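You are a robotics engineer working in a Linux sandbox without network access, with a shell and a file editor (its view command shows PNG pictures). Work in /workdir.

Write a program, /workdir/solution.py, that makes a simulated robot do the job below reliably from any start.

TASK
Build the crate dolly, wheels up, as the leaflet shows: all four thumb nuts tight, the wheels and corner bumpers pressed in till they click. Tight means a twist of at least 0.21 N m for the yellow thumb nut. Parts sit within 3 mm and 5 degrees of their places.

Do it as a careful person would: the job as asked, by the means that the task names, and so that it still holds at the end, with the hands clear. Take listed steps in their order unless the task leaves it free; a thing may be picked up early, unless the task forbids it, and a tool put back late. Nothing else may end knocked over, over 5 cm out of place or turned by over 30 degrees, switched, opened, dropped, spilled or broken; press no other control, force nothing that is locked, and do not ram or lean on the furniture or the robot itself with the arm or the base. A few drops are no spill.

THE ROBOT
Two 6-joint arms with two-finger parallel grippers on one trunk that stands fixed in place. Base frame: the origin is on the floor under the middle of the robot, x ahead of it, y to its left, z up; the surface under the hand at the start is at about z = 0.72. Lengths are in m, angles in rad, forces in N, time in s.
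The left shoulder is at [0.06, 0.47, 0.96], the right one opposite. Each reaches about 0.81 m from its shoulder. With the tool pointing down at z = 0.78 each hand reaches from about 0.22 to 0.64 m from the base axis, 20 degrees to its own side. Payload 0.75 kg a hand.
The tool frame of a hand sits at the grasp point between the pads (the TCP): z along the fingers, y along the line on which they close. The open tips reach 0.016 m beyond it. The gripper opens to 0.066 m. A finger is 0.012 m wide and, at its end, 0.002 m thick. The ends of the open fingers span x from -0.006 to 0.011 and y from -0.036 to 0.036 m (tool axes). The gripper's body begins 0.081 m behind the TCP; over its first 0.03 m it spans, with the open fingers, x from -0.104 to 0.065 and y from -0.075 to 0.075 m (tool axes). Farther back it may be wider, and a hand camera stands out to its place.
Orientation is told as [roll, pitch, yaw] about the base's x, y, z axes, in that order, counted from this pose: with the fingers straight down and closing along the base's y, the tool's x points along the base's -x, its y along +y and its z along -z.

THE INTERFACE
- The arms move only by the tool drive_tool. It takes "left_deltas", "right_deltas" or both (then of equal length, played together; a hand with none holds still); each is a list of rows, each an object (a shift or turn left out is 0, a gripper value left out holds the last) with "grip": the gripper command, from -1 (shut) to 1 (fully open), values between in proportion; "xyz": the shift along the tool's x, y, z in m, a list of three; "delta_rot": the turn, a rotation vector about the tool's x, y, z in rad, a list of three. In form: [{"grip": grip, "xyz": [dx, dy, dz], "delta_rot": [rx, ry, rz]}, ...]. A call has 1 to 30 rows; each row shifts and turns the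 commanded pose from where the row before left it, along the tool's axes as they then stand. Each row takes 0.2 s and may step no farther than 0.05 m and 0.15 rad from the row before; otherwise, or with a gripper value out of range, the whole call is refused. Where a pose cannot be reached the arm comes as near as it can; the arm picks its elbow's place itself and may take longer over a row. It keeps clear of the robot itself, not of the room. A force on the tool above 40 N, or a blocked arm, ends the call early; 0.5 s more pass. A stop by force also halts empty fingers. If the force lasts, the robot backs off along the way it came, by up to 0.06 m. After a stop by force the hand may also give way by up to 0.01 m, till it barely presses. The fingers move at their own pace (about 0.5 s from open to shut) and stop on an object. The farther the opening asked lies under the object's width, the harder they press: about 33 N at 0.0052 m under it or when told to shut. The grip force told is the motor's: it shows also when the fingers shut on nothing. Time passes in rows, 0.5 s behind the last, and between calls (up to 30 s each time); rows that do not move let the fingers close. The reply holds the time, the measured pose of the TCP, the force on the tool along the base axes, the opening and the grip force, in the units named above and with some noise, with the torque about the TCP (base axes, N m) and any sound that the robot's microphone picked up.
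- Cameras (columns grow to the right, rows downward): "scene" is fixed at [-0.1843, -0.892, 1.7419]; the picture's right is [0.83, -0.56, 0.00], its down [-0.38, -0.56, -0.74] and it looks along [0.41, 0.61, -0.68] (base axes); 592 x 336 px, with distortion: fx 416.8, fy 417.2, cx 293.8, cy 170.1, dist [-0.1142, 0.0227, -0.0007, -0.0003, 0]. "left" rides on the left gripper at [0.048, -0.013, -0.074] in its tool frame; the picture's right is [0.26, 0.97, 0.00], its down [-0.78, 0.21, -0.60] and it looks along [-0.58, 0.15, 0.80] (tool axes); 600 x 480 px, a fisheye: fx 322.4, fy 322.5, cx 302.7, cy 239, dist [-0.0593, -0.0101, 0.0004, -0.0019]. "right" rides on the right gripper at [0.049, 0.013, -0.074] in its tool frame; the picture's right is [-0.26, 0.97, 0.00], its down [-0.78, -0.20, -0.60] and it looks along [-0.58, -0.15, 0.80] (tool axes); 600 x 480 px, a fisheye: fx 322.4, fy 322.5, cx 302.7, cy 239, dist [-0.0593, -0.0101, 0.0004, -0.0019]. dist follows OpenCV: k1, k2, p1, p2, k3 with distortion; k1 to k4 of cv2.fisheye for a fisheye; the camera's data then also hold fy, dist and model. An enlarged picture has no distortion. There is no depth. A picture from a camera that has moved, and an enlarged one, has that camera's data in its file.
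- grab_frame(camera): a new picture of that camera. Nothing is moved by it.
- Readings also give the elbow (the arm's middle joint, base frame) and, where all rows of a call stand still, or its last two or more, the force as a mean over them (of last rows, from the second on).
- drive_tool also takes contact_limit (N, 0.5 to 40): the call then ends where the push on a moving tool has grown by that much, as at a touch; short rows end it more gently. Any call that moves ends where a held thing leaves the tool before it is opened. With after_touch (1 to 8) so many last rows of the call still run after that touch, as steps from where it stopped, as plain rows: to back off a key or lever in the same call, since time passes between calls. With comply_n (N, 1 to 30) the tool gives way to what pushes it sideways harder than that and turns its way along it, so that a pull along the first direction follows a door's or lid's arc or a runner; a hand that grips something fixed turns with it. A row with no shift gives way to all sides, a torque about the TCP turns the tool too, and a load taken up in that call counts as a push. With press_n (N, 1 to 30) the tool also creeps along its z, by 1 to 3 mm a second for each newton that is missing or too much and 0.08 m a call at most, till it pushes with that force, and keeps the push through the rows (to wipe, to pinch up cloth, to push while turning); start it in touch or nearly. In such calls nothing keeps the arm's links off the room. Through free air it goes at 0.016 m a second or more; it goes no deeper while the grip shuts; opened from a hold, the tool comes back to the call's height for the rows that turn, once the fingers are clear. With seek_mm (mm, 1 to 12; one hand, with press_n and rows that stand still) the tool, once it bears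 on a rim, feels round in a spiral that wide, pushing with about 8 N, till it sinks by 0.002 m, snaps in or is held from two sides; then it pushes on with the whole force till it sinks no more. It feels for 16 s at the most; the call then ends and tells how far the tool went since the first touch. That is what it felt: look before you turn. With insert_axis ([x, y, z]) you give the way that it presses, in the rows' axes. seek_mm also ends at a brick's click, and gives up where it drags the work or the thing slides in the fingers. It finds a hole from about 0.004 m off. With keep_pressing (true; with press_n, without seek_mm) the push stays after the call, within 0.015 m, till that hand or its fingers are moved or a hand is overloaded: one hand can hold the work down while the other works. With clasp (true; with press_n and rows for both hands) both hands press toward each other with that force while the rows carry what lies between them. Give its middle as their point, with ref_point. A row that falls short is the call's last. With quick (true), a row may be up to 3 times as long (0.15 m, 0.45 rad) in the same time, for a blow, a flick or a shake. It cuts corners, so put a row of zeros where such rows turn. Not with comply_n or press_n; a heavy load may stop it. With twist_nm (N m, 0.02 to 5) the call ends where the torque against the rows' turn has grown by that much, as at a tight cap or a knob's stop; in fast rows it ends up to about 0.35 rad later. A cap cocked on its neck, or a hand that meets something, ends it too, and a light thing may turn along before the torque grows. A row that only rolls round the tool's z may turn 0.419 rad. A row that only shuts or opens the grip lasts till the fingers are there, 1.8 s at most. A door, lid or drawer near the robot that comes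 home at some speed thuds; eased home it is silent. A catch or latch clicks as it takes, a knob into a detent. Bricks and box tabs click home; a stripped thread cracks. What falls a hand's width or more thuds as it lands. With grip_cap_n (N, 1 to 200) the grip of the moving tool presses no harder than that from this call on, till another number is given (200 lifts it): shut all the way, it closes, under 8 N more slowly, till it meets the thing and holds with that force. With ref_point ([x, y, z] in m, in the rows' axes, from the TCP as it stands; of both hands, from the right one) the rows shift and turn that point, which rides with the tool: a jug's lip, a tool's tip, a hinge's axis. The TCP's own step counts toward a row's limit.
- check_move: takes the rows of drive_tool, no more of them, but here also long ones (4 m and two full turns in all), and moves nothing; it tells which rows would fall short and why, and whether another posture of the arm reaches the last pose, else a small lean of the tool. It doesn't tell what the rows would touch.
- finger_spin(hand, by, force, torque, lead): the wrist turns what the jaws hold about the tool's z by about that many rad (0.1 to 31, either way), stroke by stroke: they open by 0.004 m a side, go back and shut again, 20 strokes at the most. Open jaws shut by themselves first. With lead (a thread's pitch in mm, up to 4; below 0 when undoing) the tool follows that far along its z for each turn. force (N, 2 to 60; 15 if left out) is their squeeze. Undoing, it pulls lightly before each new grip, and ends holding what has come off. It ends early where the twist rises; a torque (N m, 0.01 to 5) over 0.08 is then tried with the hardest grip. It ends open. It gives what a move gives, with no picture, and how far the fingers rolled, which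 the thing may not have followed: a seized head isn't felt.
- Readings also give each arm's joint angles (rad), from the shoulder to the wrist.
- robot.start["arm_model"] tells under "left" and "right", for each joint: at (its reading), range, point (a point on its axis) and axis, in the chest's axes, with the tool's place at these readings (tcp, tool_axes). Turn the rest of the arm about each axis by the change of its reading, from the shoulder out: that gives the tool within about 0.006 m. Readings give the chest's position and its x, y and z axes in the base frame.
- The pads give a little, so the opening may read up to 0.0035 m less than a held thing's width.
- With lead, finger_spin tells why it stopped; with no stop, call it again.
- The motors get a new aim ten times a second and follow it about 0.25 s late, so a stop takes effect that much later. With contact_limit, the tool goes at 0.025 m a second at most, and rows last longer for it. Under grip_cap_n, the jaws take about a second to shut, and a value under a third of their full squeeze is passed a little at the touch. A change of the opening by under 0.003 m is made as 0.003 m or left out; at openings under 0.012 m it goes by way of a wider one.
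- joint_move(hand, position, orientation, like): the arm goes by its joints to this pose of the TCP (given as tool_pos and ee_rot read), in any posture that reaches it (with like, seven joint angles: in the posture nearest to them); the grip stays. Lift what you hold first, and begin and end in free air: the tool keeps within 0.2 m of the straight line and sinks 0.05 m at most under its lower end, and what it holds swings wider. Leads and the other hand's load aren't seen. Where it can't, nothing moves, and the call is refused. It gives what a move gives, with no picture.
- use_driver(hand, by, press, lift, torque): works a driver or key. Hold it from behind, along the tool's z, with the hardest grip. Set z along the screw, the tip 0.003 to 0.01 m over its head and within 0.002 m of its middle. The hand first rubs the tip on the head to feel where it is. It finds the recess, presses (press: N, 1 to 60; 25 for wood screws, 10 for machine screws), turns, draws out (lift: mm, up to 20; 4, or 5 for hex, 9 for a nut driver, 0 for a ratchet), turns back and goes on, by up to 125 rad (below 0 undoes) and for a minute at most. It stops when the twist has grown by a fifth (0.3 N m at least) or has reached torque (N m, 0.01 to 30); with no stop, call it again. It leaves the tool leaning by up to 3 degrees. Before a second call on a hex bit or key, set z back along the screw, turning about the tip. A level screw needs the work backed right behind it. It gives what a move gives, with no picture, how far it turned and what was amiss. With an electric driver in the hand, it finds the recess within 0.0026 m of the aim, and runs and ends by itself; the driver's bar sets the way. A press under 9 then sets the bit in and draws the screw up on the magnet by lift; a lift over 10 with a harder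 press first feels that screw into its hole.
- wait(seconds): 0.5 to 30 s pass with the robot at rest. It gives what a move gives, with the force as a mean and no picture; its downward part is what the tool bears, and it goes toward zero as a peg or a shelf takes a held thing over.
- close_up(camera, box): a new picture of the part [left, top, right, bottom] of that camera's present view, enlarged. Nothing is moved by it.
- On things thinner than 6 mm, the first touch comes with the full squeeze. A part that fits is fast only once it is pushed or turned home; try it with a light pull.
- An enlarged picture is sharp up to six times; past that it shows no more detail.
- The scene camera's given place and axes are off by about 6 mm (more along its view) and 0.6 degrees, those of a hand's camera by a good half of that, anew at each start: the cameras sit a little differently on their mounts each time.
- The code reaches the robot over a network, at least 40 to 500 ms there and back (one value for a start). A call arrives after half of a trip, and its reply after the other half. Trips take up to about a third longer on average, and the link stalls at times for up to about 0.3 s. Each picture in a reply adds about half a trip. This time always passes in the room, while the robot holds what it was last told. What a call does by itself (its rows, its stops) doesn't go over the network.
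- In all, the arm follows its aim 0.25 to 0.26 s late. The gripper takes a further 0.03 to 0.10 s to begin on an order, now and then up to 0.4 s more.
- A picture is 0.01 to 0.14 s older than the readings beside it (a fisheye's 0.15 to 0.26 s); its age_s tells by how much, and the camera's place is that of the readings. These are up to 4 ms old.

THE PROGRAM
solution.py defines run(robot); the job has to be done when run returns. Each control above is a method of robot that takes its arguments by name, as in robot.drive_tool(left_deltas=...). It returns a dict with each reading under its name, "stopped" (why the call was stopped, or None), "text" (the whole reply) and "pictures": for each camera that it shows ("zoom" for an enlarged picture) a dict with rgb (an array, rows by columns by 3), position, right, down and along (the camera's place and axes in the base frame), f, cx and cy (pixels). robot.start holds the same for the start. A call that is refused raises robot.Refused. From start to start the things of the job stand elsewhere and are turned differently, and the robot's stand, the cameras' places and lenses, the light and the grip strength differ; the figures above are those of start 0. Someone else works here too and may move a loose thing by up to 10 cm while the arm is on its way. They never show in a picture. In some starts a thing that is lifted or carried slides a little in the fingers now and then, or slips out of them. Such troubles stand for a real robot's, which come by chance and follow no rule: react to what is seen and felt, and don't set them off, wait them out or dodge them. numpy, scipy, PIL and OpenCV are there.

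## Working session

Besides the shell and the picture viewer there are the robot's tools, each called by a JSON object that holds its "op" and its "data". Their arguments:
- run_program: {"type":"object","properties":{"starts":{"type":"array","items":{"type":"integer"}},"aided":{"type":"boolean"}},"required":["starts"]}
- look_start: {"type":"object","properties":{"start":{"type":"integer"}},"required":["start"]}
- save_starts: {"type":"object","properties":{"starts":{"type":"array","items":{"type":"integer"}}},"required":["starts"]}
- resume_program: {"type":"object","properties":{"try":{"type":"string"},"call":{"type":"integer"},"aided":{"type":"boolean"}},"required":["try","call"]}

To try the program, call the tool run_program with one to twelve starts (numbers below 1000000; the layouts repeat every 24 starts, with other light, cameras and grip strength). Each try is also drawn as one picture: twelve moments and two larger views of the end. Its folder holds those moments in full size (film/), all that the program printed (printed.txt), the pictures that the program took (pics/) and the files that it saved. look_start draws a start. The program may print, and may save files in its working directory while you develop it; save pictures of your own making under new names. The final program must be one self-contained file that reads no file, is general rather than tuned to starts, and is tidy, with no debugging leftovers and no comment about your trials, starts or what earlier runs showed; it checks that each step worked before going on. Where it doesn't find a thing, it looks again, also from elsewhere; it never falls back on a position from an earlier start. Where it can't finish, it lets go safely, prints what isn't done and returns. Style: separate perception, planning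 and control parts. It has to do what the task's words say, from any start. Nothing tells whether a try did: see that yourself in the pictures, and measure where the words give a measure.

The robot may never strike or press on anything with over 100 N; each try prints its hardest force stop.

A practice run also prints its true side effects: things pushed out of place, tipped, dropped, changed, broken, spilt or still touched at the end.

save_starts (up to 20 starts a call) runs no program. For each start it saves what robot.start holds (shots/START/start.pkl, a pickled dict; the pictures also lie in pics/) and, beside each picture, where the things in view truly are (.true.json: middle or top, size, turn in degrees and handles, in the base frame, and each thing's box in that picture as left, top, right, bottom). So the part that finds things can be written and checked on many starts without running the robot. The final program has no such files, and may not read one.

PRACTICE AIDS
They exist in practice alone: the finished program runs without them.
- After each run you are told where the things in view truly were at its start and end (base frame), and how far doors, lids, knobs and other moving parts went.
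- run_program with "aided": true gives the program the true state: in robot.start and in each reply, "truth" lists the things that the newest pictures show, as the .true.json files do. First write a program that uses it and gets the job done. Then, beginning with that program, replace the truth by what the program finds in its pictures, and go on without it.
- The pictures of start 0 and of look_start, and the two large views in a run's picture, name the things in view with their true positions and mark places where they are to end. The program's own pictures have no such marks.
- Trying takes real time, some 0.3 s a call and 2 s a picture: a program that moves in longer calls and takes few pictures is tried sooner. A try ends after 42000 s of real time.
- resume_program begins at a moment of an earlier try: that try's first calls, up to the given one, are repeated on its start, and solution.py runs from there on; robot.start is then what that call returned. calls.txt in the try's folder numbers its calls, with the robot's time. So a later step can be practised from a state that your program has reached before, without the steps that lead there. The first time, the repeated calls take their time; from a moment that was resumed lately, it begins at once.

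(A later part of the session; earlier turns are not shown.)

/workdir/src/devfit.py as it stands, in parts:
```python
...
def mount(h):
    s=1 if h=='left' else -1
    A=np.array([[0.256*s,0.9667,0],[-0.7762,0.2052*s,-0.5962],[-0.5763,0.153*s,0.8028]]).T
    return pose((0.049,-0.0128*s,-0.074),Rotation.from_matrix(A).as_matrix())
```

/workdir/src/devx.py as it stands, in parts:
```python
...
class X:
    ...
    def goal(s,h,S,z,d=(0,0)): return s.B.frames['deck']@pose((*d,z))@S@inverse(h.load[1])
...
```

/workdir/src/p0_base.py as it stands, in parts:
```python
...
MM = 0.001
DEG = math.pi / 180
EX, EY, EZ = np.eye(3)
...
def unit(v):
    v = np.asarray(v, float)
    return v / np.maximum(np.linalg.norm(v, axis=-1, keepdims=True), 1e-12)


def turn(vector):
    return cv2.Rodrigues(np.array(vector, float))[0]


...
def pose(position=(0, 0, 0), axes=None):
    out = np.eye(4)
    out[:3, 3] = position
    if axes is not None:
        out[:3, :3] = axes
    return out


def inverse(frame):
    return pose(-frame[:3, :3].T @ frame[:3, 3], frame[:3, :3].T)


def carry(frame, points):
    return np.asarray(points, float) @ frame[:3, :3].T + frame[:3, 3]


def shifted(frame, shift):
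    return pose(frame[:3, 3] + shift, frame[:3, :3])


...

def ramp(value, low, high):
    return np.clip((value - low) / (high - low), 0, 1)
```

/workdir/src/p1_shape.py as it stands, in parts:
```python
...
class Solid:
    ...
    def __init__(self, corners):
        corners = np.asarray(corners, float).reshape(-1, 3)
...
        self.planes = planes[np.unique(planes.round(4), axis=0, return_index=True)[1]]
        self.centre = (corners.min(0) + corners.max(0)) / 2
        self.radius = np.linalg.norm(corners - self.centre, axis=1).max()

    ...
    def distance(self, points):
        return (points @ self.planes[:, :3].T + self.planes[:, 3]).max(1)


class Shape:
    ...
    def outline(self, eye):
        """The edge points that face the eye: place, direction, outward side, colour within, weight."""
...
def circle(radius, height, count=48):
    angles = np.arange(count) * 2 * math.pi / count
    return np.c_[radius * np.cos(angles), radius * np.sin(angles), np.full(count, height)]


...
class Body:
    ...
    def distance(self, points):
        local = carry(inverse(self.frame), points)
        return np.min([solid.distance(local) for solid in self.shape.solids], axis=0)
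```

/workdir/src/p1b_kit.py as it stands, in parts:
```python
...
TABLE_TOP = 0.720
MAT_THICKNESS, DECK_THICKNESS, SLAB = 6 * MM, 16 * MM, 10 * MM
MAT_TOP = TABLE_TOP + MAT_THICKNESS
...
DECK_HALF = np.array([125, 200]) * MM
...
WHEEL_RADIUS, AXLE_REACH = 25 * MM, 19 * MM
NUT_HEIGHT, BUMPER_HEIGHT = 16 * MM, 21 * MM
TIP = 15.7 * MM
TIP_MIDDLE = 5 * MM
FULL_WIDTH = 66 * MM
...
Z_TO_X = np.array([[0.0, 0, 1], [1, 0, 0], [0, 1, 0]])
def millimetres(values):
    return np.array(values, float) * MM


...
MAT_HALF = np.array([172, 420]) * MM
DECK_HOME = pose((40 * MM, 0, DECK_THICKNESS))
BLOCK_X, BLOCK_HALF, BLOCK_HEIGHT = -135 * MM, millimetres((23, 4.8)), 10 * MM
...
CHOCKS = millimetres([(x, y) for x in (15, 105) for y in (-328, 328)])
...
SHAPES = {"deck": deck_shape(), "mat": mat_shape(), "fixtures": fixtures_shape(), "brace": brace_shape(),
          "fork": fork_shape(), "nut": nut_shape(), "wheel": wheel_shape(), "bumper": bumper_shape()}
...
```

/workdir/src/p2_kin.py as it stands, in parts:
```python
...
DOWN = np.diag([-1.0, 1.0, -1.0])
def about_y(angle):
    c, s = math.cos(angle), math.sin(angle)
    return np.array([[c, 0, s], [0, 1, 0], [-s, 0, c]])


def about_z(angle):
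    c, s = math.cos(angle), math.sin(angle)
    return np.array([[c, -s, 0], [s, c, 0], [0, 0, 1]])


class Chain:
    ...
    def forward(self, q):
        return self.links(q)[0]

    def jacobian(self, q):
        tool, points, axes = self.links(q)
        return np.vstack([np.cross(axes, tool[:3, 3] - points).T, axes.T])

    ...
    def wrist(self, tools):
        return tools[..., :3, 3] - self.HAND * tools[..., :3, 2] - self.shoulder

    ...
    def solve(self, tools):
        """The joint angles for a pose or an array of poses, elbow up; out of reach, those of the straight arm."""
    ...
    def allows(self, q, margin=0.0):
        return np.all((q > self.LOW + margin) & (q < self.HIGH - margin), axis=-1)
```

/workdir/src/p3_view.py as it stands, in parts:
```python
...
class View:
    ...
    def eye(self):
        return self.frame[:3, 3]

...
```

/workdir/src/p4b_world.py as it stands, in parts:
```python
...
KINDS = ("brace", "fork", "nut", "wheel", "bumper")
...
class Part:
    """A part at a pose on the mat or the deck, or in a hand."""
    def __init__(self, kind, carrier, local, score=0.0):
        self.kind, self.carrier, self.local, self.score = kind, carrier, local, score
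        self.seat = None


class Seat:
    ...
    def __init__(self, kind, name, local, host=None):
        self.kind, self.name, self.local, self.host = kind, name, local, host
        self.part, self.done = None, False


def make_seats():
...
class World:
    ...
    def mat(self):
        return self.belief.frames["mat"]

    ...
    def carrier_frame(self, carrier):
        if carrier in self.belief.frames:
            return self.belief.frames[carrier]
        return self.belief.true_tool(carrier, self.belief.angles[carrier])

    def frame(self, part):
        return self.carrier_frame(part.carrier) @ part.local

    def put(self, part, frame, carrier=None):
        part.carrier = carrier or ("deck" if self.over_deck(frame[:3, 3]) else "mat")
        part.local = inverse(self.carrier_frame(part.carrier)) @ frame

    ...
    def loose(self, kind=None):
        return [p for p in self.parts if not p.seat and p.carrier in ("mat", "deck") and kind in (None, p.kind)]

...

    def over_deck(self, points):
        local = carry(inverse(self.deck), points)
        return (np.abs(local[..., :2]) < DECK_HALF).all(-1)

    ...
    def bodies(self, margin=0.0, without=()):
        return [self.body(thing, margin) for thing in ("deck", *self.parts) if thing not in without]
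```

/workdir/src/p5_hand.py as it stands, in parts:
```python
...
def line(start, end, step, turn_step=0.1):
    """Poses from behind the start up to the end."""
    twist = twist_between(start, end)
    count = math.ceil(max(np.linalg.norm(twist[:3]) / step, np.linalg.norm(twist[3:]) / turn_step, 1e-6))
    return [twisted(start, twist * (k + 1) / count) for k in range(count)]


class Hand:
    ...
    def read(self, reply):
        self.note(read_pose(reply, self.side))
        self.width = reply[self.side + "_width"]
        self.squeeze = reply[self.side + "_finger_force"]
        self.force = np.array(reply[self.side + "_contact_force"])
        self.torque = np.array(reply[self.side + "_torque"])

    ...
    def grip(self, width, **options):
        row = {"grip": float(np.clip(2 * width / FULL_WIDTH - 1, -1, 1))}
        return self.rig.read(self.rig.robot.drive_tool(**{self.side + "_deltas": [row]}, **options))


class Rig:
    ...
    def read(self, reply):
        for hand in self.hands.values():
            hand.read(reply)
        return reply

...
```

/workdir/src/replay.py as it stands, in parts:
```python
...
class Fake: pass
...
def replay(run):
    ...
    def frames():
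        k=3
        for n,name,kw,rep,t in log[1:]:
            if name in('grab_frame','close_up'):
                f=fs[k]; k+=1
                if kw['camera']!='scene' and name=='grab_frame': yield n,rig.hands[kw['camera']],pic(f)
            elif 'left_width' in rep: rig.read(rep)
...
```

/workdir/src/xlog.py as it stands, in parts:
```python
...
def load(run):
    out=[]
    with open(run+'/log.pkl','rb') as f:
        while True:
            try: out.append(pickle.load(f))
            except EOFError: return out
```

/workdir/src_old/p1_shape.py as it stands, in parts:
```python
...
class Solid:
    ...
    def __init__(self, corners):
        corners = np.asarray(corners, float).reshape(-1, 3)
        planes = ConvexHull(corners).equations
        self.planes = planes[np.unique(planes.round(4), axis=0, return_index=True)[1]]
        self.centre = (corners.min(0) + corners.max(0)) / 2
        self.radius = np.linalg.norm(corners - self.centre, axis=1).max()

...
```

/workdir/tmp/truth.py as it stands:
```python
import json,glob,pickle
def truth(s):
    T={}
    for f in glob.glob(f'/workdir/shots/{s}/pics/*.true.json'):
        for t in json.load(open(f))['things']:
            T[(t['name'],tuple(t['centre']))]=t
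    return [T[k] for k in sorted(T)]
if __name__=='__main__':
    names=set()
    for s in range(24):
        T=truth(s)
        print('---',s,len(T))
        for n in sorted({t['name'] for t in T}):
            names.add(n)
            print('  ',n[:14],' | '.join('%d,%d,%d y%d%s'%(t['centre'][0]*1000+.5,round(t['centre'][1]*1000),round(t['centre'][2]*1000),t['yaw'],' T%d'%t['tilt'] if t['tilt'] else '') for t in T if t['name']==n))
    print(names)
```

```bash
cd /workdir && cat > src/p7_room.py <<'E'
from p0_base import *
from p1b_kit import *
from p2_kin import *
from p4b_world import *
# ======================================================================
# Planning: the room that the hand needs, and ways to hold the parts
# ======================================================================


def outline_points(corners, spacing):
    """Points along a closed outline."""
    corners = np.asarray(corners, float)
    return np.vstack([np.linspace(a, b, math.ceil(np.linalg.norm(b - a) / spacing), endpoint=False)
                      for a, b in zip(corners, np.roll(corners, -1, axis=0))])


def frame_points(x, y, z, spacing):
    return outline_points([(x[0], y[0], z), (x[1], y[0], z), (x[1], y[1], z), (x[0], y[1], z)], spacing)


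def finger_points(width, levels=(15.7, 11, 6, 0, -7, -15, -25, -35, -48, -64)):
    sections = np.array([(-64, -29, 29, 7, 34), (-48, -23, 29, 6, 28), (-35, -18, 21, 4.8, 23.3),
                         (15.7, 0.2, 10, 0, 1.8)])
    rings = []
    for z in levels:
        back, front, inner, outer = (np.interp(z, sections[:, 0], column) for column in sections[:, 1:].T)
        rings.append(frame_points((back, front), (inner, outer), z, 6 + (16 - z) / 12))
    one = millimetres(np.vstack(rings)) + (0, width / 2, 0)
    return np.vstack([one, one * (1, -1, 1)])


def body_points(side):
    """The hand behind the fingers: rail, camera, motor, the block at its back, and the wrist."""
    camera = (0, 26) if side == "right" else (-26, 0)
    boxes = [((-20, 16), (-75, 75), (-70, -96)), ((46, 65), camera, (-72, -92)),
             ((-35, 30), (-20, 20), (-110, -150)), ((-104, -66), (-22, 22), (-92, -135))]
    rings = [frame_points(x, y, z, 19) for x, y, levels in boxes for z in levels]
    return millimetres(np.vstack(rings + [circle(38, z, 10) for z in (-170, -200, -225)]))


def part_points(kind):
    points = SHAPES[kind].edges[:, :3]
    return points[np.unique(np.round(points / (5 * MM)), axis=0, return_index=True)[1]]


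BODY_POINTS = {side: body_points(side) for side in ("left", "right")}
PART_POINTS = {kind: part_points(kind) for kind in KINDS}


class Relief:
    """The height of all that is on the table, grown sideways a little, some more, and widely."""

    CELL = 2 * MM
    LOW, HIGH = np.array([-0.1, -0.9]), np.array([1.0, 0.9])
    TIGHT, ROOMY, WIDE = range(3)

    def __init__(self, world, without=()):
        self.axes = [np.arange(low, high, self.CELL, dtype=np.float32) for low, high in zip(self.LOW, self.HIGH)]
        heights = self.surroundings(world.mat)
        for body in (world.body("mat"), *world.bodies(without=(*without, *world.held()))):
            for solid in body.shape.solids:
                self.draw(heights, solid, body.frame)
        self.maps = [cv2.dilate(heights, cv2.getStructuringElement(cv2.MORPH_ELLIPSE, (size, size)))
                     for size in (3, 7, 11)]
        x, y = self.grid(inverse(world.mat))
        self.maps[self.WIDE] = np.maximum(self.maps[self.WIDE], np.float32(TABLE_TOP + CLUTTER * (np.abs(y) > 0.48)))
        x, y = self.grid(np.eye(4))
        for chain in world.belief.chains.values():
            self.maps[self.WIDE][np.hypot(x - chain.shoulder[0], y - chain.shoulder[1]) < 0.09] = chain.shoulder[2]

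    def grid(self, frame):
        x, y = self.axes[0][:, None], self.axes[1][None, :]
        return [a * x + b * y + (c * MAT_TOP + d) for a, b, c, d in frame[:2].astype(np.float32)]

    def surroundings(self, mat):
        """The table, with the leaflet and the crates that stand behind the mat."""
        x, y = self.grid(inverse(mat))
        behind = x - np.where((y > 0.03) & (y < 0.46), 0.208, 0.27)
        return (TABLE_TOP + np.clip(5 * behind, 0, 0.4)).astype(np.float32)

    def draw(self, heights, solid, frame):
        corners = carry(frame, solid.corners)[:, :2]
        low = np.maximum(np.floor((corners.min(0) - self.LOW) / self.CELL).astype(int), 0)
        high = np.maximum(np.ceil((corners.max(0) - self.LOW) / self.CELL).astype(int) + 1, 0)
        window = tuple(slice(a, b) for a, b in zip(low, high))
        x, y = self.axes[0][window[0], None], self.axes[1][None, window[1]]
        top, bottom = np.full(heights[window].shape, np.inf), np.full(heights[window].shape, -np.inf)
        for a, b, c, d in solid.planes @ inverse(frame):
            level = (0.5 * self.CELL * math.hypot(a, b) - d - a * x - b * y) / (c if abs(c) > 1e-6 else 1e-6)
            if c > -1e-6:
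                top = np.minimum(top, level)
            else:
                bottom = np.maximum(bottom, level)
        heights[window] = np.where(top >= bottom, np.maximum(top, heights[window]), heights[window])

    def gaps(self, frames, points, grown):
        """For each frame, the least height of the points that ride on it over what is below them."""
        placed = frames[..., :3, :3] @ points.T + frames[..., :3, 3:]
        rows, columns = (np.clip((placed[..., k, :] - self.LOW[k]) / self.CELL + 0.5, 0, len(self.axes[k]) - 1)
                         .astype(np.int32) for k in (0, 1))
        return (placed[..., 2, :] - self.maps[grown][rows, columns]).min(-1)

    def crowding(self, frames, points, least):
        """A cost for small things that come near others; endless where they would touch."""
        tight, roomy = (self.gaps(frames, points, grown) for grown in (self.TIGHT, self.ROOMY))
        return np.where(tight < least, np.inf, 1.5 * ramp(roomy, least, least - 5 * MM))


def tool_pose(yaw, pitch, tips=(0, 0, 0), depth=0.0):
    """The fingertips pass this point by the depth; a pitch leans the hand to the side of its camera."""
    axes = about_z(yaw * DEG) @ about_y(-pitch * DEG) @ DOWN
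    return pose(tips - axes @ (TIP_MIDDLE, 0, TIP - depth), axes)


class Grip:
    """A way to hold a part: the tool's pose in the part's frame, and the width between the pads."""

    def __init__(self, tool, width, cost=0.0):
        self.tool, self.width, self.cost = tool, width, cost
        self.opening = min(width + 15 * MM, FULL_WIDTH)


def grip_from_above(yaw, pitch, middle, lowest, width, cost=0.0):
    """The pads lie round this middle, and no corner of a fingertip is lower than told."""
    depth = (middle[2] - lowest - 4.9 * abs(math.sin(pitch * DEG))) / math.cos(pitch * DEG)
    return Grip(tool_pose(yaw, pitch, millimetres(middle), depth * MM), width * MM, cost)


def make_grips():
    pitches = (0, 8, 16, 24, 31, 38, 45, -12, -24)
    upright = pose(axes=Z_TO_X.T)
    return {
        "brace": [grip_from_above(-90, pitch, (0, y, 4), 1.5, 39.8, y / 40)
                  for y in (0, 25) for pitch in pitches[:5]],
        "fork": [grip_from_above(yaw, pitch, (0, -3, 27), 20, 32.6, cost)
                 for yaw, cost in ((-90, 0), (90, 1)) for pitch in pitches],
        "nut": [grip_from_above(0, pitch, (0, 0, 11), lowest, 29.4, cost)
                for lowest, cost in ((3, 0), (7, 1.5)) for pitch in pitches],
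        "bumper": [grip_from_above(0, pitch, (0, 0, 12), lowest, 36, cost)
                   for lowest, cost in ((5, 0), (9, 1.5)) for pitch in pitches],
        "wheel": [Grip(upright @ tool_pose(90, 0, (0, 0, reach * MM)), 20.2 * MM, cost)
                  for reach, cost in ((11, 0), (15, 1))]
                 + [Grip(tool_pose(0, pitch, depth=6 * MM), 2 * WHEEL_RADIUS, 0.5) for pitch in range(-85, 91, 5)],
    }


def spins(count):
    return np.array([pose(axes=about_z(2 * math.pi * k / count)) for k in range(count)])


CLUTTER = 45 * MM
GRIPS = make_grips()
SYMMETRIES = {"brace": spins(2), "fork": spins(1), "nut": spins(24), "bumper": spins(24),
              "wheel": np.concatenate([spins(24), spins(24) @ pose(axes=DOWN)])}
E
python3 - <<'E'
import re
p='/workdir/src/p1_shape.py'; s=open(p).read()
s=s.replace("""        planes = ConvexHull(corners).equations
""","""        self.corners, planes = corners, ConvexHull(corners).equations
""")
open(p,'w').write(s)
p='/workdir/src/p3_view.py'; s=open(p).read()
s=s.replace('''def ramp(value, low, high):
    return np.clip((value - low) / (high - low), 0, 1)


''','')
open(p,'w').write(s)
p='/workdir/src/p0_base.py'; s=open(p).read()
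s+='''

def ramp(value, low, high):
    return np.clip((value - low) / (high - low), 0, 1)
'''
open(p,'w').write(s)
p='/workdir/src/p4b_world.py'; s=open(p).read()
s=s.replace('''    def over_deck(self''','''    def held(self):
        return [part for part in self.parts if part.carrier not in ("mat", "deck")]

    def over_deck(self''')
open(p,'w').write(s)
E
```

```text
(no output)
```

```bash
cd /workdir && cat > src/p8_plan.py <<'E'
from p7_room import *
from p5_hand import *
from collections import Counter, namedtuple
# ======================================================================
# Planning: poses and ways for the hands
# ======================================================================

HOVER = 45 * MM
LONGEST = 0.597


def strain(chain, tools):
    """How awkward each pose is for the arm; endless where the arm cannot take it."""
    q, stretch = chain.solve(tools), chain.stretch(tools)
    lean = np.arccos(np.clip(-tools[..., 2, 2], -1, 1))
    cost = ((lean / (30 * DEG)) ** 2 + 0.5 * q[..., 3] ** 2 + 1.5 * ramp(stretch, 0.575, LONGEST)
            + ramp(stretch, 0.26, 0.18) + ramp(np.abs(q[..., 5]), 2.2, 2.9)
            + ramp(q[..., 4], 0.6, 0.3) + ramp(q[..., 4], 1.9, 2.1))
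    possible = (chain.allows(q, 0.1) & (np.abs(q[..., 3]) < 1.7) & (lean < 66 * DEG) & (stretch < LONGEST)
                & (np.linalg.norm(chain.wrist(tools) + HOVER * EZ, axis=-1) < LONGEST + 3 * MM))
    return np.where(possible, cost, np.inf)


def pose_costs(hand, tools, fingers, relief, floor=0.5 * MM):
    """The cost of coming straight down to each of these poses."""
    costs = np.where(np.abs(tools[..., 2, 1]) < 0.25, strain(hand.chain, tools), np.inf)
    left = np.isfinite(costs)
    gaps = relief.gaps(tools[left], BODY_POINTS[hand.side], Relief.WIDE)
    costs[left] += np.where(gaps < 9 * MM, np.inf, 2 * ramp(gaps, 22 * MM, 9 * MM))
    left = np.isfinite(costs)
    costs[left] += relief.crowding(tools[left], fingers, floor)
    return costs


def grip_costs(hand, kind, frame, relief):
    """For a part at this pose: the cost of each grip (rows) in each symmetric turn of the part (columns)."""
    grips = GRIPS[kind]
    tools = frame @ SYMMETRIES[kind] @ np.array([grip.tool for grip in grips])[:, None]
    costs = np.empty(tools.shape[:2])
    for width in {grip.width for grip in grips}:
        rows = [k for k, grip in enumerate(grips) if grip.width == width]
        costs[rows] = pose_costs(hand, tools[rows], grips[rows[0]].fingers, relief)
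    return costs + [[grip.cost] for grip in grips]


def within_reach(chain, tool):
    """The pose, drawn towards the shoulder if it is too far out."""
    return shifted(tool, -unit(chain.wrist(tool)) * max(0, chain.stretch(tool) - LONGEST - 3 * MM))


def route(hand, start, goal, relief, margin=14 * MM):
    """Poses that take the hand and its load from start to goal, no higher than they must be; or None."""
    chain = hand.chain
    first, last = chain.solve(start), chain.solve(goal)
    count = math.ceil(max(np.abs(last - first).max() / 0.11, np.linalg.norm(goal[:3, 3] - start[:3, 3]) / 0.03, 1))
    shares = np.linspace(0, 1, count + 1)
    points = [finger_points(hand.width), BODY_POINTS[hand.side]]
    if hand.load:
        points.append(carry(hand.load.local, PART_POINTS[hand.load.kind]))
    points = np.vstack(points)
    for bow in (0, 0.06, 0.12, -0.06):
        tools = np.array([chain.forward(first + share * (last - first)) for share in shares])
        tools[:, :3, 3] = np.linspace(start[:3, 3], goal[:3, 3], count + 1)
        tools[:, 0, 3] -= bow * np.sin(math.pi * shares)
        lacks = np.maximum(margin - relief.gaps(tools, points, Relief.WIDE), 0)
        rises = [lacks[max(0, k - 2):k + 3].max() for k in range(count + 1)]
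        tools = [within_reach(chain, shifted(tool, rise * EZ)) for tool, rise in zip(tools, rises)]
        tools = [*line(start, tools[0], 0.02)[:-1], *tools, *line(tools[-1], goal, 0.015)]
        q = chain.solve(np.array(tools))
        if max(rises) < 0.16 and chain.allows(q, -0.05).all() and np.abs(np.diff(q, axis=0)).max() < 0.5:
            return tools


def viewpoint(hand, point, distance=0.24, swing=0.0):
    """A pose from which the hand's camera has the point in plain view; or None."""
    away = point - hand.chain.shoulder
    for pitch in range(0, 41, 10):
        tool = tool_pose((0.5 * math.atan2(away[1], away[0]) + swing) / DEG, pitch)
        tool[:3, 3] = point - tool[:3, :3] @ (distance * about_y(-20 * DEG)[:, 2] + hand.mount[:3, 3])
        if hand.chain.stretch(tool) < 0.59 and hand.chain.allows(hand.chain.solve(tool), 0.1):
            return tool


# ======================================================================
# Planning: where the deck stands while the hands work on it
# ======================================================================

BLOCK_EDGE = BLOCK_X + BLOCK_HALF[0]
HOME = tuple(DECK_HOME[:2, 3])
STATIONS = [(x * MM, y * MM) for x in (40, 18, -50, -72, -94, -135) for y in range(-55, 56, 11)]


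def lifted_deck(station, tilt):
    """On the mat: the deck's pose with its near edge raised."""
    return pose((station[0] + DECK_HALF[0], station[1], 0), about_y(tilt)) @ pose((-DECK_HALF[0], 0, DECK_THICKNESS))


def resting_deck(station):
    """On the mat: the deck lies flat, or with its near part on the braces' blocks, or wholly on them."""
    if station[0] < BLOCK_EDGE:
        return pose((*station, BLOCK_HEIGHT + SLAB))
    rise = (BLOCK_HEIGHT + SLAB - DECK_THICKNESS) * (station[0] - DECK_HALF[0] < BLOCK_EDGE)
    return lifted_deck(station, rise / (station[0] + DECK_HALF[0] - BLOCK_EDGE))


def swept(points, start, end, margin=14 * MM):
    """Whether the deck comes near any of these points of the mat on its way between two stations."""
    middles = np.linspace(start, end, 12)
    return (np.abs(points[:, None, :2] - middles) < DECK_HALF + margin).all(-1).any()


def unease(hands, seat, mat, station):
    """How hard the work on a seat is with the deck at this station; about 1 is the most that is easy."""
    deck = mat @ resting_deck(station)
    upright = deck @ tool_pose(0, 0, seat.local[:3, 3])
    stretches = {side: hand.chain.stretch(upright) for side, hand in hands.items()}
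    own = "left" if seat.local[1, 3] > 0 else "right"
    stretch = min(value + 0.04 * (side != own and seat.kind != "brace") for side, value in stretches.items())
    cost = (max(stretch - 0.59, 0) / (0.09 if seat.kind == "wheel" else 0.07)) ** 2
    if seat.kind == "nut":
        cost = min(cost, 0.6) + (0.3 * ramp(min(stretches.values()), 0.575, 0.59) if min(stretches.values()) < 0.59 else 9)
    overhang = BLOCK_EDGE - station[0] - seat.local[0, 3]
    if seat.kind in ("wheel", "bumper"):
        return cost + 9 * (overhang > 0.055 or (seat.kind == "bumper" and overhang > 0)) + 0.3 * (overhang > 0.01)
    return cost + 0.3 * (overhang > 0.055)


# ======================================================================
# Planning: the next step of the job
# ======================================================================

Carry = namedtuple("Carry", "cost hand part grip turn seat spot")
Fasten = namedtuple("Fasten", "cost hand seat tool")
Shift = namedtuple("Shift", "station")
Spot = namedtuple("Spot", "carrier local")

NUT_AXIS = 3 * MM
PRESS_OPENINGS = {"wheel": 22 * MM, "bumper": 0.0}


def spinning_pose(yaw):
    """From the nut's underside: the tool upright round it."""
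    tool = tool_pose(yaw, 0, (0, 0, 3 * MM))
    return shifted(tool, (TIP_MIDDLE - NUT_AXIS) * tool[:3, 0])


def pressing_poses(kind):
    """From the part's origin, in the deck's axes: the fingertips' lowest corners on its top."""
    top = BUMPER_HEIGHT if kind == "bumper" else math.sqrt(WHEEL_RADIUS ** 2 - (PRESS_OPENINGS[kind] / 2) ** 2)
    yaws = range(0, 360, 10) if kind == "bumper" else [base + yaw for base in (0, 180) for yaw in range(-30, 31, 10)]
    tools = [(tool_pose(yaw, pitch, (0, 0, top)), pitch) for yaw in yaws for pitch in range(-24, 49, 6)]
    return np.array([shifted(tool, -4.9 * MM * np.sign(pitch) * tool[:3, 0]) for tool, pitch in tools])


def make_spots(kind):
    """Places where a part may be put down for a while."""
    if kind == "wheel":
        return [Spot("mat", pose((*middle, WHEEL_RADIUS), about_z(math.pi / 2) @ Z_TO_X)) for middle in CHOCKS]
    if kind == "brace":
        return ([Spot("deck", pose(millimetres((-12, y, 4)))) for y in (-60, -30, 0, 30, 60)]
                + [Spot("mat", pose(millimetres((0, y, 0)), about_z(math.pi / 2))) for y in (-385, -245, 245, 385)])
    yaws = np.arange(8) * 45 * DEG if kind == "fork" else [0]
    spots = [Spot("mat", pose(millimetres((x, y, 0)), about_z(yaw)))
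             for x in range(-140, 141, 40) for y in range(-385, 386, 55) for yaw in yaws]
    if kind == "fork":
        return spots + [Spot("deck", pose(millimetres((-14, y, 4)), about_z(yaw)))
                        for y in (-100, -50, 0, 50, 100) for yaw in (0, math.pi)]
    return spots + [Spot("deck", pose(millimetres((-109, y, 0)))) for y in (-75, -25, 25, 75)]


SPOTS = {kind: make_spots(kind) for kind in KINDS}
PRESSING_POSES = {kind: pressing_poses(kind) for kind in PRESS_OPENINGS}


def cheapest(steps):
    return min((step for step in steps if step and step.cost < np.inf), key=lambda step: step.cost, default=None)


class Planner:
    """Chooses each step anew from the state of the world; what has failed before costs more."""

    EXTRA_CARRY = 3.5

    def __init__(self, hands, world):
        self.hands, self.world = hands, world
        self.failures = Counter()
        self.target = None

    def blame(self, step):
        if isinstance(step, Carry):
            self.failures.update([(step.part, step.grip), (step.part, step.grip, step.turn), (step.seat, step.grip)])
        elif isinstance(step, Fasten):
            self.failures[step.seat, step.hand] += 1

    @property
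    def station(self):
        return tuple((inverse(self.world.mat) @ self.world.deck)[:2, 3])

    def pick_costs(self, hand, part, relief):
        costs = grip_costs(hand, part.kind, self.world.frame(part), relief)
        for key, count in self.failures.items():
            if key[0] is part:
                costs[(GRIPS[part.kind].index(key[1]), *key[2:])] += count
        return costs

    def seat_costs(self, hand, seat, relief):
        costs = grip_costs(hand, seat.kind, self.world.deck @ seat.local, relief).min(1)
        return costs + [self.failures[seat, grip] for grip in GRIPS[seat.kind]] + 1.5 * (seat.local[0, 3] < 0)

    def carry(self, hand, part, picks, puts, seat=None, spot=None):
        totals = picks.min(1) + puts
        best = totals.argmin()
        return Carry(totals[best] + 2 * ramp(part.score, 0.7, 0.4), hand, part, GRIPS[part.kind][best],
                     picks[best].argmin(), seat, spot)

    def free_spots(self, kind, relief, avoid):
        spots = [spot for spot in SPOTS[kind] if not (spot.carrier == "mat" and avoid(spot))]
        frames = np.array([self.world.carrier_frame(spot.carrier) @ spot.local for spot in spots]).reshape(-1, 4, 4)
        costs = relief.crowding(frames, PART_POINTS[kind], (-3 if kind == "wheel" else -0.7) * MM)
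        return [(spot, frame, cost) for spot, frame, cost in zip(spots, frames, costs) if cost < np.inf]

    def put_down(self, part, relief, onward, way):
        """The best carry to a free spot off this way of the deck, counting what comes after."""
        def avoid(spot):
            points = carry(spot.local, PART_POINTS[part.kind])
            return swept(points, *way, 25 * MM) or (np.abs(points[:, :2]) > MAT_HALF - 4 * MM).any()

        spots, steps, known = self.free_spots(part.kind, relief, avoid), [], {}
        for hand in self.hands.values():
            picks = self.pick_costs(hand, part, relief)
            if picks.min() == np.inf:
                continue
            for k in self.promising(hand, spots, 48 if part.kind == "fork" else 12):
                spot, frame, crowding = spots[k]
                if k not in known:
                    known[k] = {h: grip_costs(h, part.kind, frame, relief).min(1) for h in self.hands.values()}
                steps.append(self.carry(hand, part, picks, known[k][hand] + crowding + onward(known[k]), spot=spot))
        return cheapest(steps)

    def promising(self, hand, spots, count):
        """Of many spots, some in easy reach of this hand and some between the hands."""
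        places = np.array([frame[:2, 3] for _, frame, _ in spots]).reshape(-1, 2)
        crowding = 0.1 * np.array([cost for _, _, cost in spots])
        reaches = {h: np.linalg.norm(places - h.chain.shoulder[:2], axis=1) for h in self.hands.values()}
        return {*np.argsort(np.abs(reaches[hand] - 0.42) + crowding)[:count],
                *np.argsort(np.max(list(reaches.values()), axis=0) + crowding)[:count // 2]}

    def put_away(self, part, way):
        def onward(costs):
            return 0.5 * min(cost.min() for cost in costs.values()) if part.kind != "brace" else 0

        return self.put_down(part, Relief(self.world, [part]), onward, way)

    def bring(self, seats):
        """The best carry towards one of these seats: straight there, or by way of a new grip."""
        options = []
        for part in self.world.loose(seats[0].kind):
            relief = Relief(self.world, [part])
            puts = {hand: {seat: self.seat_costs(hand, seat, relief) for seat in seats} for hand in self.hands.values()}
            steps = []
            for hand in self.hands.values():
                picks = self.pick_costs(hand, part, relief)
                steps += [self.carry(hand, part, picks, costs, seat) for seat, costs in puts[hand].items()]
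            options.append((part, relief, {hand: np.min(list(puts[hand].values()), axis=0) for hand in puts},
                            cheapest(steps)))
        direct = cheapest(option[3] for option in options)
        if direct and direct.cost < 2 * self.EXTRA_CARRY:
            return direct
        return cheapest([direct] + [self.put_down(
            part, relief, lambda costs: self.EXTRA_CARRY + min((costs[h] + puts[h]).min() for h in puts),
            (self.station,) * 2) for part, relief, puts, _ in options if not part.regrips > 2])

    def fasten(self, seat):
        relief, steps = Relief(self.world, [seat.part]), []
        frame = self.world.deck @ pose(seat.local[:3, 3])
        for hand in self.hands.values():
            if seat.kind == "nut":
                tools = np.array([spinning_pose(yaw) for yaw in range(0, 360, 30)])
                costs = strain(hand.chain, frame @ tools)
            else:
                tools = PRESSING_POSES[seat.kind]
                costs = pose_costs(hand, frame @ tools, finger_points(PRESS_OPENINGS[seat.kind]), relief)
                for k in np.flatnonzero(np.isfinite(costs)):
                    costs[k] += (hand.chain.jacobian(hand.chain.solve(frame @ tools[k]))[2, 3] / 0.015) ** 2
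            steps.append(Fasten(costs.min() + self.failures[seat, hand], hand, seat, tools[costs.argmin()]))
        return cheapest(steps)

    def work(self, seats):
        """The best step on these seats with the deck where it is."""
        empty = [seat for seat in seats if not seat.part]
        return cheapest(self.fasten(seat) for seat in seats if seat.part) or (self.bring(empty) if empty else None)

    def in_the_way(self, station):
        return [part for part in self.world.loose() if part.carrier == "mat"
                and swept(carry(part.local, PART_POINTS[part.kind]), self.station, station)]

    def worth(self, station, stages):
        """How much of the job can be done in its order at this station, less what it takes to get there."""
        worth = -0.9 * len(self.in_the_way(station)) - 6 * np.abs(np.subtract(station, HOME)).sum()
        for seats in stages:
            costs = np.array([unease(self.hands, seat, self.world.mat, station) for seat in seats])
            worth += np.maximum(2 - costs, 0).sum()
            if costs.max() > 1.3:
                break
        return worth

    def shift(self, station):
        """The next step that takes the deck to this station."""
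        self.target = station
        parts = self.in_the_way(station)
        if not parts:
            return Shift(station)
        return cheapest(self.put_away(part, (self.station, station)) for part in parts)

    def next_step(self, stages):
        """The next step towards the open seats, given stage by stage; or None if there is none."""
        if self.target and np.linalg.norm(np.subtract(self.target, self.station)) > 15 * MM:
            step = self.shift(self.target)
            if step:
                return step
        self.target = None
        costs = {seat: unease(self.hands, seat, self.world.mat, self.station) for seat in stages[0]}
        step = self.work([seat for seat in stages[0] if costs[seat] < 1.3])
        if step:
            return step
        stations = [station for station in STATIONS if self.failures[station,] < 2
                    and np.linalg.norm(np.subtract(station, self.station)) > 15 * MM
                    and any(unease(self.hands, seat, self.world.mat, station) < min(1.0, cost - 0.3)
                            for seat, cost in costs.items())]
        for station in sorted(stations, key=lambda station: -self.worth(station, stages))[:4]:
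            step = self.shift(station)
            if step:
                return step
        self.target = None
        return self.work([seat for seat in stages[0] if costs[seat] < 9])
E
python3 - <<'E'
p='/workdir/src/p7_room.py'; s=open(p).read()
s=s.replace("""        self.opening = min(width + 15 * MM, FULL_WIDTH)
""","""        self.opening = min(width + 15 * MM, FULL_WIDTH)
        self.fingers = np.vstack([finger_points(self.opening), finger_points(width, (15.7, 11))])
""")
open(p,'w').write(s)
p='/workdir/src/p4b_world.py'; s=open(p).read()
s=s.replace("""        self.seat = None

""","""        self.seat, self.regrips = None, 0

""")
open(p,'w').write(s)
E
cat > tmp/t_plan.py <<'E'
import sys; sys.path.insert(0,'/workdir/src')
from replay import *
from p8_plan import *
from truth import truth
OFF={0:(0,0),2:(0,0),9:(0,0),11:(0,0),17:(0,0),1:(0,-.05),4:(0,.05),20:(0,.05),13:(0,-.1),3:(.05,.05),7:(.05,.05),12:(.05,.05),15:(.05,.05),16:(.05,.05),21:(.05,0),23:(.05,0),8:(.05,-.05),22:(.05,-.05),6:(.05,-.1),5:(.1,.05),14:(.1,.05),18:(.1,.1),19:(.1,-.05),10:(.1,-.1)}
def setup(lay,off=None):
    r,rig,w,s,frames=replay('017_start24'); o=OFF[lay] if off is None else off
    M=pose((.441+o[0],-.03+o[1],.726)); rig.belief.frames['mat']=M; rig.belief.frames['deck']=M@DECK_HOME
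    _,parts=pickle.load(open(f'/workdir/tmp/layout{lay}.pkl','rb'))
    for y in (-.172,.172): w.parts.append(Part('brace','mat',pose((BLOCK_X,y,BLOCK_HEIGHT)),.8))
    for k,F in parts:
        if k=='brace' or (k!='wheel' and F[2,2]<.7) or F[0,3]+.441+OFF[lay][0]<.243: continue
        w.parts.append(Part(k,'mat',F,.8))
    return rig,w
def lean(T): return math.degrees(math.acos(-T[2,2]))
def sim(lay,off=None):
    rig,w=setup(lay,off); P=Planner(rig.hands,w); out=[]; t=time.time(); at={s:tool_pose(0,0,(.3,.5*g,.95)) for s,g in (('left',1),('right',-1))}
    out.append(str([len(w.loose(k)) for k in KINDS])); rises=[]
    def go(h,T):
        r=route(h,at[h.side],T,Relief(w)); at[h.side]=T
        if r is None: out.append('NOROUTE')
        elif h.load: rises.append(max(x[2,3] for x in r))
    for n in range(70):
        stages=[[s for s in w.seats if s.kind==k and not s.done] for k in KINDS]; stages=[s for s in stages if s]
        if not stages: break
        if not w.loose(stages[0][0].kind) and not any(s.part for s in stages[0]):
            out.append('MISSING '+stages[0][0].kind)
            for s in stages[0]: s.done=True
            continue
        st=P.next_step(stages)
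        if st is None:
            out.append('STUCK '+stages[0][0].kind+str([s.name for s in stages[0]])+str([(p.local[:3,3]*1000).round() for p in w.loose(stages[0][0].kind)]))
            for s in stages[0]: s.done=True
        elif isinstance(st,Shift): rig.belief.frames['deck']=w.mat@resting_deck(st.station); out.append('<<%d,%d>>'%tuple(np.round(np.array(st.station)*1000)))
        elif isinstance(st,Fasten): st.seat.done=True; out.append('f%s%d'%(st.hand.side[0],round(lean(w.deck@st.tool))))
        else:
            h,p=st.hand,st.part; T=w.frame(p)@SYMMETRIES[p.kind][st.turn]@st.grip.tool; a=lean(T); go(h,shifted(T,HOVER*EZ))
            F=w.deck@st.seat.local if st.seat else w.carrier_frame(st.spot.carrier)@st.spot.local
            p.carrier=h.side; p.local=inverse(st.grip.tool); h.load=p; h.width=st.grip.width
            c=grip_costs(h,p.kind,F,Relief(w))[GRIPS[p.kind].index(st.grip)]; T=F@SYMMETRIES[p.kind][c.argmin()]@st.grip.tool; go(h,shifted(T,HOVER*EZ)); h.load=None
            if st.seat:
                w.put(p,F,'deck'); p.seat=st.seat; st.seat.part=p; st.seat.done=p.kind in('brace','fork'); d=''.join(x[0] for x in st.seat.name.split())
            else: w.put(p,F,st.spot.carrier); p.regrips+=1; d='@%s%d,%d'%(st.spot.carrier[0],*np.round(st.spot.local[:2,3]*1000))
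            out.append('%s%s:%s%d/%d%s'%(h.side[0].upper(),p.kind[:2],d,round(a),round(lean(T)),'!%.0f'%st.cost if st.cost>6 else ''))
    print(lay,OFF[lay] if off is None else off,'%.0fs n%d top%.0f'%(time.time()-t,n,max(rises)*1000),' '.join(out),flush=True)
if __name__=='__main__':
    for a in sys.argv[1:]:
        a=a.split(':'); sim(int(a[0]),OFF[int(a[1])] if len(a)>1 else None)
E
export OPENBLAS_NUM_THREADS=1; python3 tmp/t_plan.py 0 3 10
```

```text
0 (0, 0) 7s n35 top863 [2, 4, 4, 4, 4] Rbr:n0/0 Lnu:@m-20,3300/0 Lbr:@d-12,608/8 <<-50,22>> Rbr:f16/16 Lfo:fl0/1 Rfo:fr0/1 Rfo:nr0/1 Lfo:nl1/1 Lnu:fl0/1 fl1 Rnu:fr7/7 fr1 Lnu:nl1/1 fl1 Rnu:nr14/11 fr1 Rwh:fr0/1 fr1 Rwh:nr44/44!8 fr1 Lwh:nl51/39!8 fl1 Lwh:@m105,32841/50!11 Lwh:fl0/1 fl1 Lbu:fl0/1 fl1 Rbu:fr7/8 fr1 <<40,0>> Lbu:nl2/0 fl0 Rbu:nr15/24 fr0
3 (0.05, 0.05) 6s n32 top864 [2, 4, 4, 4, 4] Lbr:n16/16 Rbr:@d-12,-6024/24 <<-94,-11>> Lbr:f16/16 Rfo:fr0/2 Lfo:fl1/2 Lfo:nl1/2 Rfo:nr8/8 Lnu:fl1/2 fl2 Rnu:fr1/2 fr2 Lnu:nl4/2 fl2 STUCK nut['near right'][array([ 175., -407.,   -2.])] Rwh:fr0/2 fr5 Rwh:nr25/28 fr5 Lwh:fl45/43!8 fl5 Lwh:nl50/38!8 fl5 Lbu:fl0/2 fl5 Rbu:fr1/2 fr5 <<40,0>> Lbu:nl1/0 fl0 Rbu:nr5/8 fr0
10 (0.1, -0.1) 8s n37 top866 [2, 4, 5, 4, 4] Rbr:n0/0 Rfo:@m-140,-3850/0 Rfo:@m-100,-33012/12 Rbr:@d-12,-3016/16 Rnu:@m-20,-3851/0 <<-94,-55>> Rbr:f2/2 Rfo:fr0/2 Rfo:fl24/24 Lfo:nl16/16 STUCK fork['near right'][array([ 73., 259.,  -1.])] Rnu:fr0/2 fr2 Lnu:nl31/31 fr2 Rnu:fl41/45 fr2 Lnu:@d-109,7521/23!7 Rnu:nr2/2 fr2 Rwh:fr1/2 fr2 Rwh:fl15/15 fr17 Lwh:nl30/15 fr5 STUCK wheel['near right'][array([-11., 270.,  20.])] Rbu:fr3/8 fr2 <<40,0>> Rbu:nr8/8 fr0 Lbu:nl8/8 fl6 <<-135,11>> Lbu:fl16/16 fl12
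```

```bash
cd /workdir && python3 - <<'E'
p='/workdir/src/p8_plan.py'; s=open(p).read()
a=s.index('def unease('); b=s.index('# =====',a)
s=s[:a]+'''def unease(hands, seat, mat, station):
    """How hard the work on a seat is with the deck at this station."""
    if seat.is_handle:
        return 0.0 if distance(station, HOME) < NEAR_STATION else np.inf
    deck = mat @ resting_deck(station)
    tools = deck @ seat.local @ PLAIN_GRIPS[seat.kind]
    cost = min(strain(hand.chain, tools).min() + 1.5 * (seat.local[1, 3] * hand.chain.shoulder[1] < 0)
               for hand in hands.values())
    if seat.kind == "nut":
        tools = deck @ seat.local @ SPINNING_POSES
        cost = 0.5 * min(cost, 1.5) + min(strain(hand.chain, tools).min() for hand in hands.values())
    overhang = BLOCK_EDGE - station[0] - seat.local[0, 3]
    if seat.kind == "wheel":
        return 0.7 * cost + 0.3 * (overhang > 0.01) if overhang < 0.055 else np.inf
    return cost + 0.4 * (overhang > 0.055)


'''+s[b:]
s=s.replace('''STATIONS = [''','''NEAR_STATION = 12 * MM
STATIONS = [''')
s=s.replace('''                tools = np.array([spinning_pose(yaw) for yaw in range(0, 360, 30)])
''','''                tools = SPINNING_POSES
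''')
s=s.replace('''PRESSING_POSES = {''','''SPINNING_POSES = np.array([spinning_pose(yaw) for yaw in range(0, 360, 30)])
PRESSING_POSES = {''')
s=s.replace('''    EXTRA_CARRY = 3.5
''','''    EXTRA_CARRY, EASY = 3.5, 1.8
''')
s=s.replace("worth += np.maximum(2 - costs, 0).sum()\n            if costs.max() > 1.3:","worth += np.maximum(3 - costs, 0).sum()\n            if costs.max() > self.EASY:")
s=s.replace("-0.9 * len(self.in_the_way(station))","-2.0 * len(self.in_the_way(station))")
s=s.replace("if costs[seat] < 1.3]","if costs[seat] < self.EASY]").replace("< min(1.0, cost - 0.3)","< min(self.EASY - 0.2, cost - 0.4)").replace("if costs[seat] < 9]","if costs[seat] < np.inf]")
s=s.replace("np.linalg.norm(np.subtract(self.target, self.station)) > 15 * MM","distance(self.target, self.station) > NEAR_STATION").replace("np.linalg.norm(np.subtract(station, self.station)) > 15 * MM","distance(station, self.station) > NEAR_STATION")
s=s.replace("1.5 * (seat.local[0, 3] < 0)","(seat.local[0, 3] < 0) * (3 if seat.kind == \"wheel\" else 1)")
open(p,'w').write(s)
p='/workdir/src/p7_room.py'; s=open(p).read()
s+='''PLAIN_GRIPS = {kind: (SYMMETRIES[kind][::2 if len(SYMMETRIES[kind]) > 2 else 1, None]
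                      @ np.array([grip.tool for grip in GRIPS[kind] if grip.cost < 1])).reshape(-1, 4, 4) for kind in KINDS}
'''
open(p,'w').write(s)
p='/workdir/src/p0_base.py'; s=open(p).read()
s=s.replace('''def turn(vector):''','''def distance(a, b):
    return float(np.linalg.norm(np.subtract(a, b)))


def turn(vector):''')
open(p,'w').write(s)
p='/workdir/src/p4b_world.py'; s=open(p).read()
s=s.replace('''        self.part, self.done = None, False
''','''        self.part, self.done = None, False
        self.is_handle = kind == "bumper" and local[0, 3] < 0
''')
s=s.replace('''    def held(self):''','''    def stages(self):
        """The open seats in the leaflet's order; last come the near pegs, by which the deck is moved."""
        stages = [[seat for seat in self.seats if (seat.kind, seat.is_handle, seat.done) == (kind, last, False)]
                  for kind in KINDS for last in (False, True)]
        return [seats for seats in stages if seats]

    def held(self):''')
open(p,'w').write(s)
p='/workdir/tmp/t_plan.py'; s=open(p).read()
s=s.replace("stages=[[s for s in w.seats if s.kind==k and not s.done] for k in KINDS]; stages=[s for s in stages if s]","stages=w.stages()")
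open(p,'w').write(s)
E
cat > tmp/t_dbg.py <<'E'
from t_plan import *
rig,w=setup(int(sys.argv[1])); kind=sys.argv[2]; p=min(w.loose(kind),key=lambda p:distance(p.local[:2,3]*1000,eval(sys.argv[3]))); h=rig.hands[sys.argv[4]]
F=w.frame(p); print(F[:3,3]*1000,F[:3,2]*100); R=Relief(w,[p])
for g in GRIPS[kind]:
    T=F@SYMMETRIES[kind]@g.tool; s=np.where(np.abs(T[:,2,1])<.25,strain(h.chain,T),np.inf); ok=np.isfinite(s)
    if ok.any(): print(round(lean(g.tool)),g.cost,[(round(lean(t)),round(float(c),1),round(float(R.gaps(t,g.fingers,0))*1000,1),round(float(R.gaps(t,BODY_POINTS[h.side],2))*1000)) for t,c in zip(T[ok],s[ok])][:5])
E
export OPENBLAS_NUM_THREADS=1; cd tmp; python3 t_dbg.py 3 nut 175,-407 right; python3 t_plan.py 10 0
```

```text
[ 666.  -387.   723.6] [55.9 -1.7 82.9]
10 (0.1, -0.1) 7s n35 top867 [2, 4, 5, 4, 4] Rbr:n0/0 Rbr:@d-12,-3016/16 <<-135,-11>> Rbr:f0/0 Rfo:fr0/0 Lfo:nl0/0 Rfo:fl12/12 Lfo:@d-14,5031/31!7 Rfo:nr0/0 Lnu:nl9/12 fr0 Rnu:fl1/0 fr0 Rnu:fr41/45 fr0 Lnu:@d-109,758/8 Rnu:nr0/0 fr0 Rwh:fr1/0 fr0 Rwh:fl15/15 fr12 <<-50,22>> Lwh:nl30/15 fl5 STUCK wheel['near right'][array([-11., 270.,  20.])] Rbu:fr3/8 fr1 Lbu:fl30/30 fl29 <<40,0>> Rbu:nr8/8 fr0 Lbu:nl8/8 fl6
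0 (0, 0) 7s n34 top862 [2, 4, 4, 4, 4] Rbr:n0/0 Lnu:@m-20,3300/0 Lbr:@d-12,608/8 <<-50,22>> Rbr:f16/16 Lfo:fl0/1 Rfo:fr0/1 Rfo:nr0/1 Lfo:nl1/1 Lnu:fl0/1 fl1 Rnu:fr7/7 fr1 Lnu:nl1/1 fl1 Rnu:nr14/11 fr1 Rwh:fr0/1 fr1 Lwh:fl46/44!8 fl1 Rwh:nr44/44!9 fr1 Lwh:nl40/49!10 fl1 Lbu:fl0/1 fl1 Rbu:fr7/8 fr1 <<40,0>> Lbu:nl2/0 fl0 Rbu:nr15/24 fr0
```

```bash
cd /workdir/tmp; export OPENBLAS_NUM_THREADS=1; cat >> t_dbg.py <<'E'
if len(sys.argv)>5:
  for g in GRIPS[kind][:9]:
    T=F@SYMMETRIES[kind]@g.tool; s=h.chain.stretch(T); k=s.argmin(); print(round(lean(g.tool)),s[k].round(3),round(lean(T[k])),h.chain.solve(T[k])*100,T[k][2,1].round(2))
E
python3 t_dbg.py 3 nut 175,-407 right v
```

```text
[ 666.  -387.   723.6] [55.9 -1.7 82.9]
0 0.73 34 [ 10.8 144.5  19.7   8.8 208.6 303.1] -0.15
8 0.713 26 [ 10.4 143.3  19.7  10.4 195.9 -10.7] 0.15
16 0.686 19 [  9.7 141.9  19.7  11.8 183.5 -10.6] 0.15
24 0.658 12 [  9.2 141.   19.7  13.2 170.7 -10.8] 0.15
31 0.633 9 [  8.7 140.6  19.7  14.5 158.9 -11.1] 0.15
38 0.607 10 [  8.2 140.7  19.7  15.8 146.7 -11.7] 0.15
45 0.582 15 [  7.8 113.8  75.7  19.4 106.2 -18. ] 0.15
12 0.69 23 [  9.8 142.1  19.7  11.  190.2 303.4] -0.15
24 0.648 12 [  9.  140.8  19.7  13.1 170.9 303.2] -0.15
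```

```bash
cd /workdir/tmp; export OPENBLAS_NUM_THREADS=1; python3 - <<'E'
import pickle
d=pickle.load(open('/workdir/shots/0/start.pkl','rb')); m=d['arm_model']['left']; print(m['range'], m['at'])
E
python3 t_dbg.py 10 wheel -11,270 left | head -30
```

```text
[[-3.05433, 3.05433], [-1.81514, 1.22173], [0.0, 0.0], [0.03491, 3.10669], [-3.05433, 3.05433], [-1.8326, 2.19911], [-3.05433, 3.05433]] [0.9444, 0.46077, 0.0, 1.14302, 0.0014, 1.55352, 0.94038]
[529.9 139.7 746.2] [ -0.8   0.7 100. ]
65 0.5 [(65, 5.8, 2.7, -37), (65, 6.0, -8.1, -55)]
60 0.5 [(60, 5.0, 8.3, -25), (60, 5.2, -1.1, -42)]
55 0.5 [(55, 4.3, 12.6, -12), (56, 4.8, 12.6, -12), (55, 4.4, 5.9, -30), (55, 4.0, 11.4, -29)]
50 0.5 [(50, 3.3, 12.3, 1), (50, 3.5, 12.4, 1), (51, 4.0, 12.5, 1), (50, 4.2, 12.4, -17), (50, 3.6, 12.3, -17)]
45 0.5 [(45, 2.7, 12.2, 14), (45, 2.9, 12.3, 14), (46, 3.2, 12.4, 14), (46, 4.4, 12.4, 13), (45, 3.5, 12.3, -4)]
40 0.5 [(40, 2.1, 12.2, 25), (40, 2.3, 12.2, 27), (41, 2.5, 12.3, 27), (41, 3.5, 12.4, 26), (40, 2.8, 12.2, 9)]
35 0.5 [(35, 1.6, 12.2, 34), (35, 1.7, 12.2, 40), (36, 1.8, 12.3, 39), (36, 2.6, 12.4, 39), (36, 2.9, 12.3, 21)]
30 0.5 [(30, 1.2, 12.3, 53), (30, 1.3, 12.3, 53), (31, 1.3, 12.4, 52), (31, 1.8, 12.5, 52), (31, 2.0, 12.4, 34)]
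25 0.5 [(25, 0.8, 12.4, 41), (25, 0.8, 12.4, 56), (25, 0.9, 12.4, 65), (26, 0.9, 12.5, 65), (26, 1.2, 12.6, 63)]
20 0.5 [(20, 0.5, 12.5, 46), (20, 0.5, 12.6, 52), (20, 0.5, 12.6, 70), (21, 0.5, 12.7, 75), (21, 0.8, 12.8, 75)]
15 0.5 [(15, 0.3, 12.8, 50), (15, 0.3, 12.8, 54), (15, 0.3, 12.9, 59), (16, 0.3, 12.9, 83), (16, 0.8, 13.0, 83)]
10 0.5 [(10, 0.1, 13.1, 53), (10, 0.1, 13.1, 57), (10, 0.1, 13.1, 60), (11, 0.3, 13.2, 90), (11, 0.7, 13.3, 90)]
5 0.5 [(5, 0.1, 13.4, 57), (5, 0.0, 13.4, 56), (5, 0.0, 13.4, 56), (5, 0.0, 13.5, 58), (6, 0.3, 13.6, 93)]
0 0.5 [(1, 0.1, 13.9, 81), (1, 0.0, 13.8, 76), (1, 0.0, 13.8, 76), (1, 0.0, 13.8, 59), (1, 0.0, 13.8, 59)]
5 0.5 [(5, 0.0, 13.5, 82), (5, 0.0, 13.4, 82), (5, 0.0, 13.4, 83), (5, 0.0, 13.4, 81), (5, 0.0, 13.4, 61)]
10 0.5 [(10, 0.1, 13.1, 80), (10, 0.1, 13.1, 80), (10, 0.1, 13.0, 81), (10, 0.1, 13.0, 74), (10, 0.2, 13.1, 62)]
15 0.5 [(15, 0.3, 12.8, 78), (15, 0.3, 12.8, 78), (15, 0.3, 12.7, 68), (15, 0.3, 12.7, 68), (15, 0.5, 12.7, 63)]
20 0.5 [(20, 0.5, 12.6, 75), (20, 0.5, 12.5, 76), (20, 0.5, 12.5, 60), (20, 0.5, 12.5, 60), (20, 0.5, 12.5, 50)]
25 0.5 [(25, 0.8, 12.4, 68), (25, 0.8, 12.3, 68), (25, 0.8, 12.3, 53), (25, 0.8, 12.3, 40), (25, 0.8, 12.3, 47)]
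30 0.5 [(30, 1.4, 12.2, 42), (30, 1.2, 12.2, 60), (30, 1.2, 12.1, 33), (30, 1.2, 12.1, 32), (30, 1.2, 12.1, 43)]
35 0.5 [(35, 2.0, 12.1, 34), (35, 1.7, 12.1, 34), (35, 1.6, 12.0, 24), (35, 1.6, 12.0, 24), (35, 1.6, 12.1, 52)]
40 0.5 [(40, 2.8, 12.1, 25), (40, 2.3, 12.1, 26), (40, 2.2, 12.0, 16), (40, 2.1, 12.0, 43), (40, 2.3, 12.1, 28)]
45 0.5 [(45, 3.5, 12.2, 17), (45, 2.9, 12.1, 17), (45, 2.7, 12.1, 19), (45, 2.7, 12.1, 35), (45, 2.9, 12.1, 33)]
50 0.5 [(50, 4.1, 12.3, 8), (50, 3.6, 12.2, 8), (50, 3.4, 12.1, -2), (50, 3.3, 12.2, 24), (50, 3.5, 12.2, 25)]
55 0.5 [(55, 4.4, 12.3, -1), (55, 4.0, 12.3, 2), (55, 4.0, 12.3, 17), (55, 4.3, 12.4, 17), (56, 4.9, 12.5, 1)]
60 0.5 [(60, 5.3, 7.6, -9), (60, 4.8, 12.5, -19), (60, 5.1, 11.8, 8)]
65 0.5 [(65, 6.2, 0.9, -18), (65, 6.0, 6.4, -1)]
```

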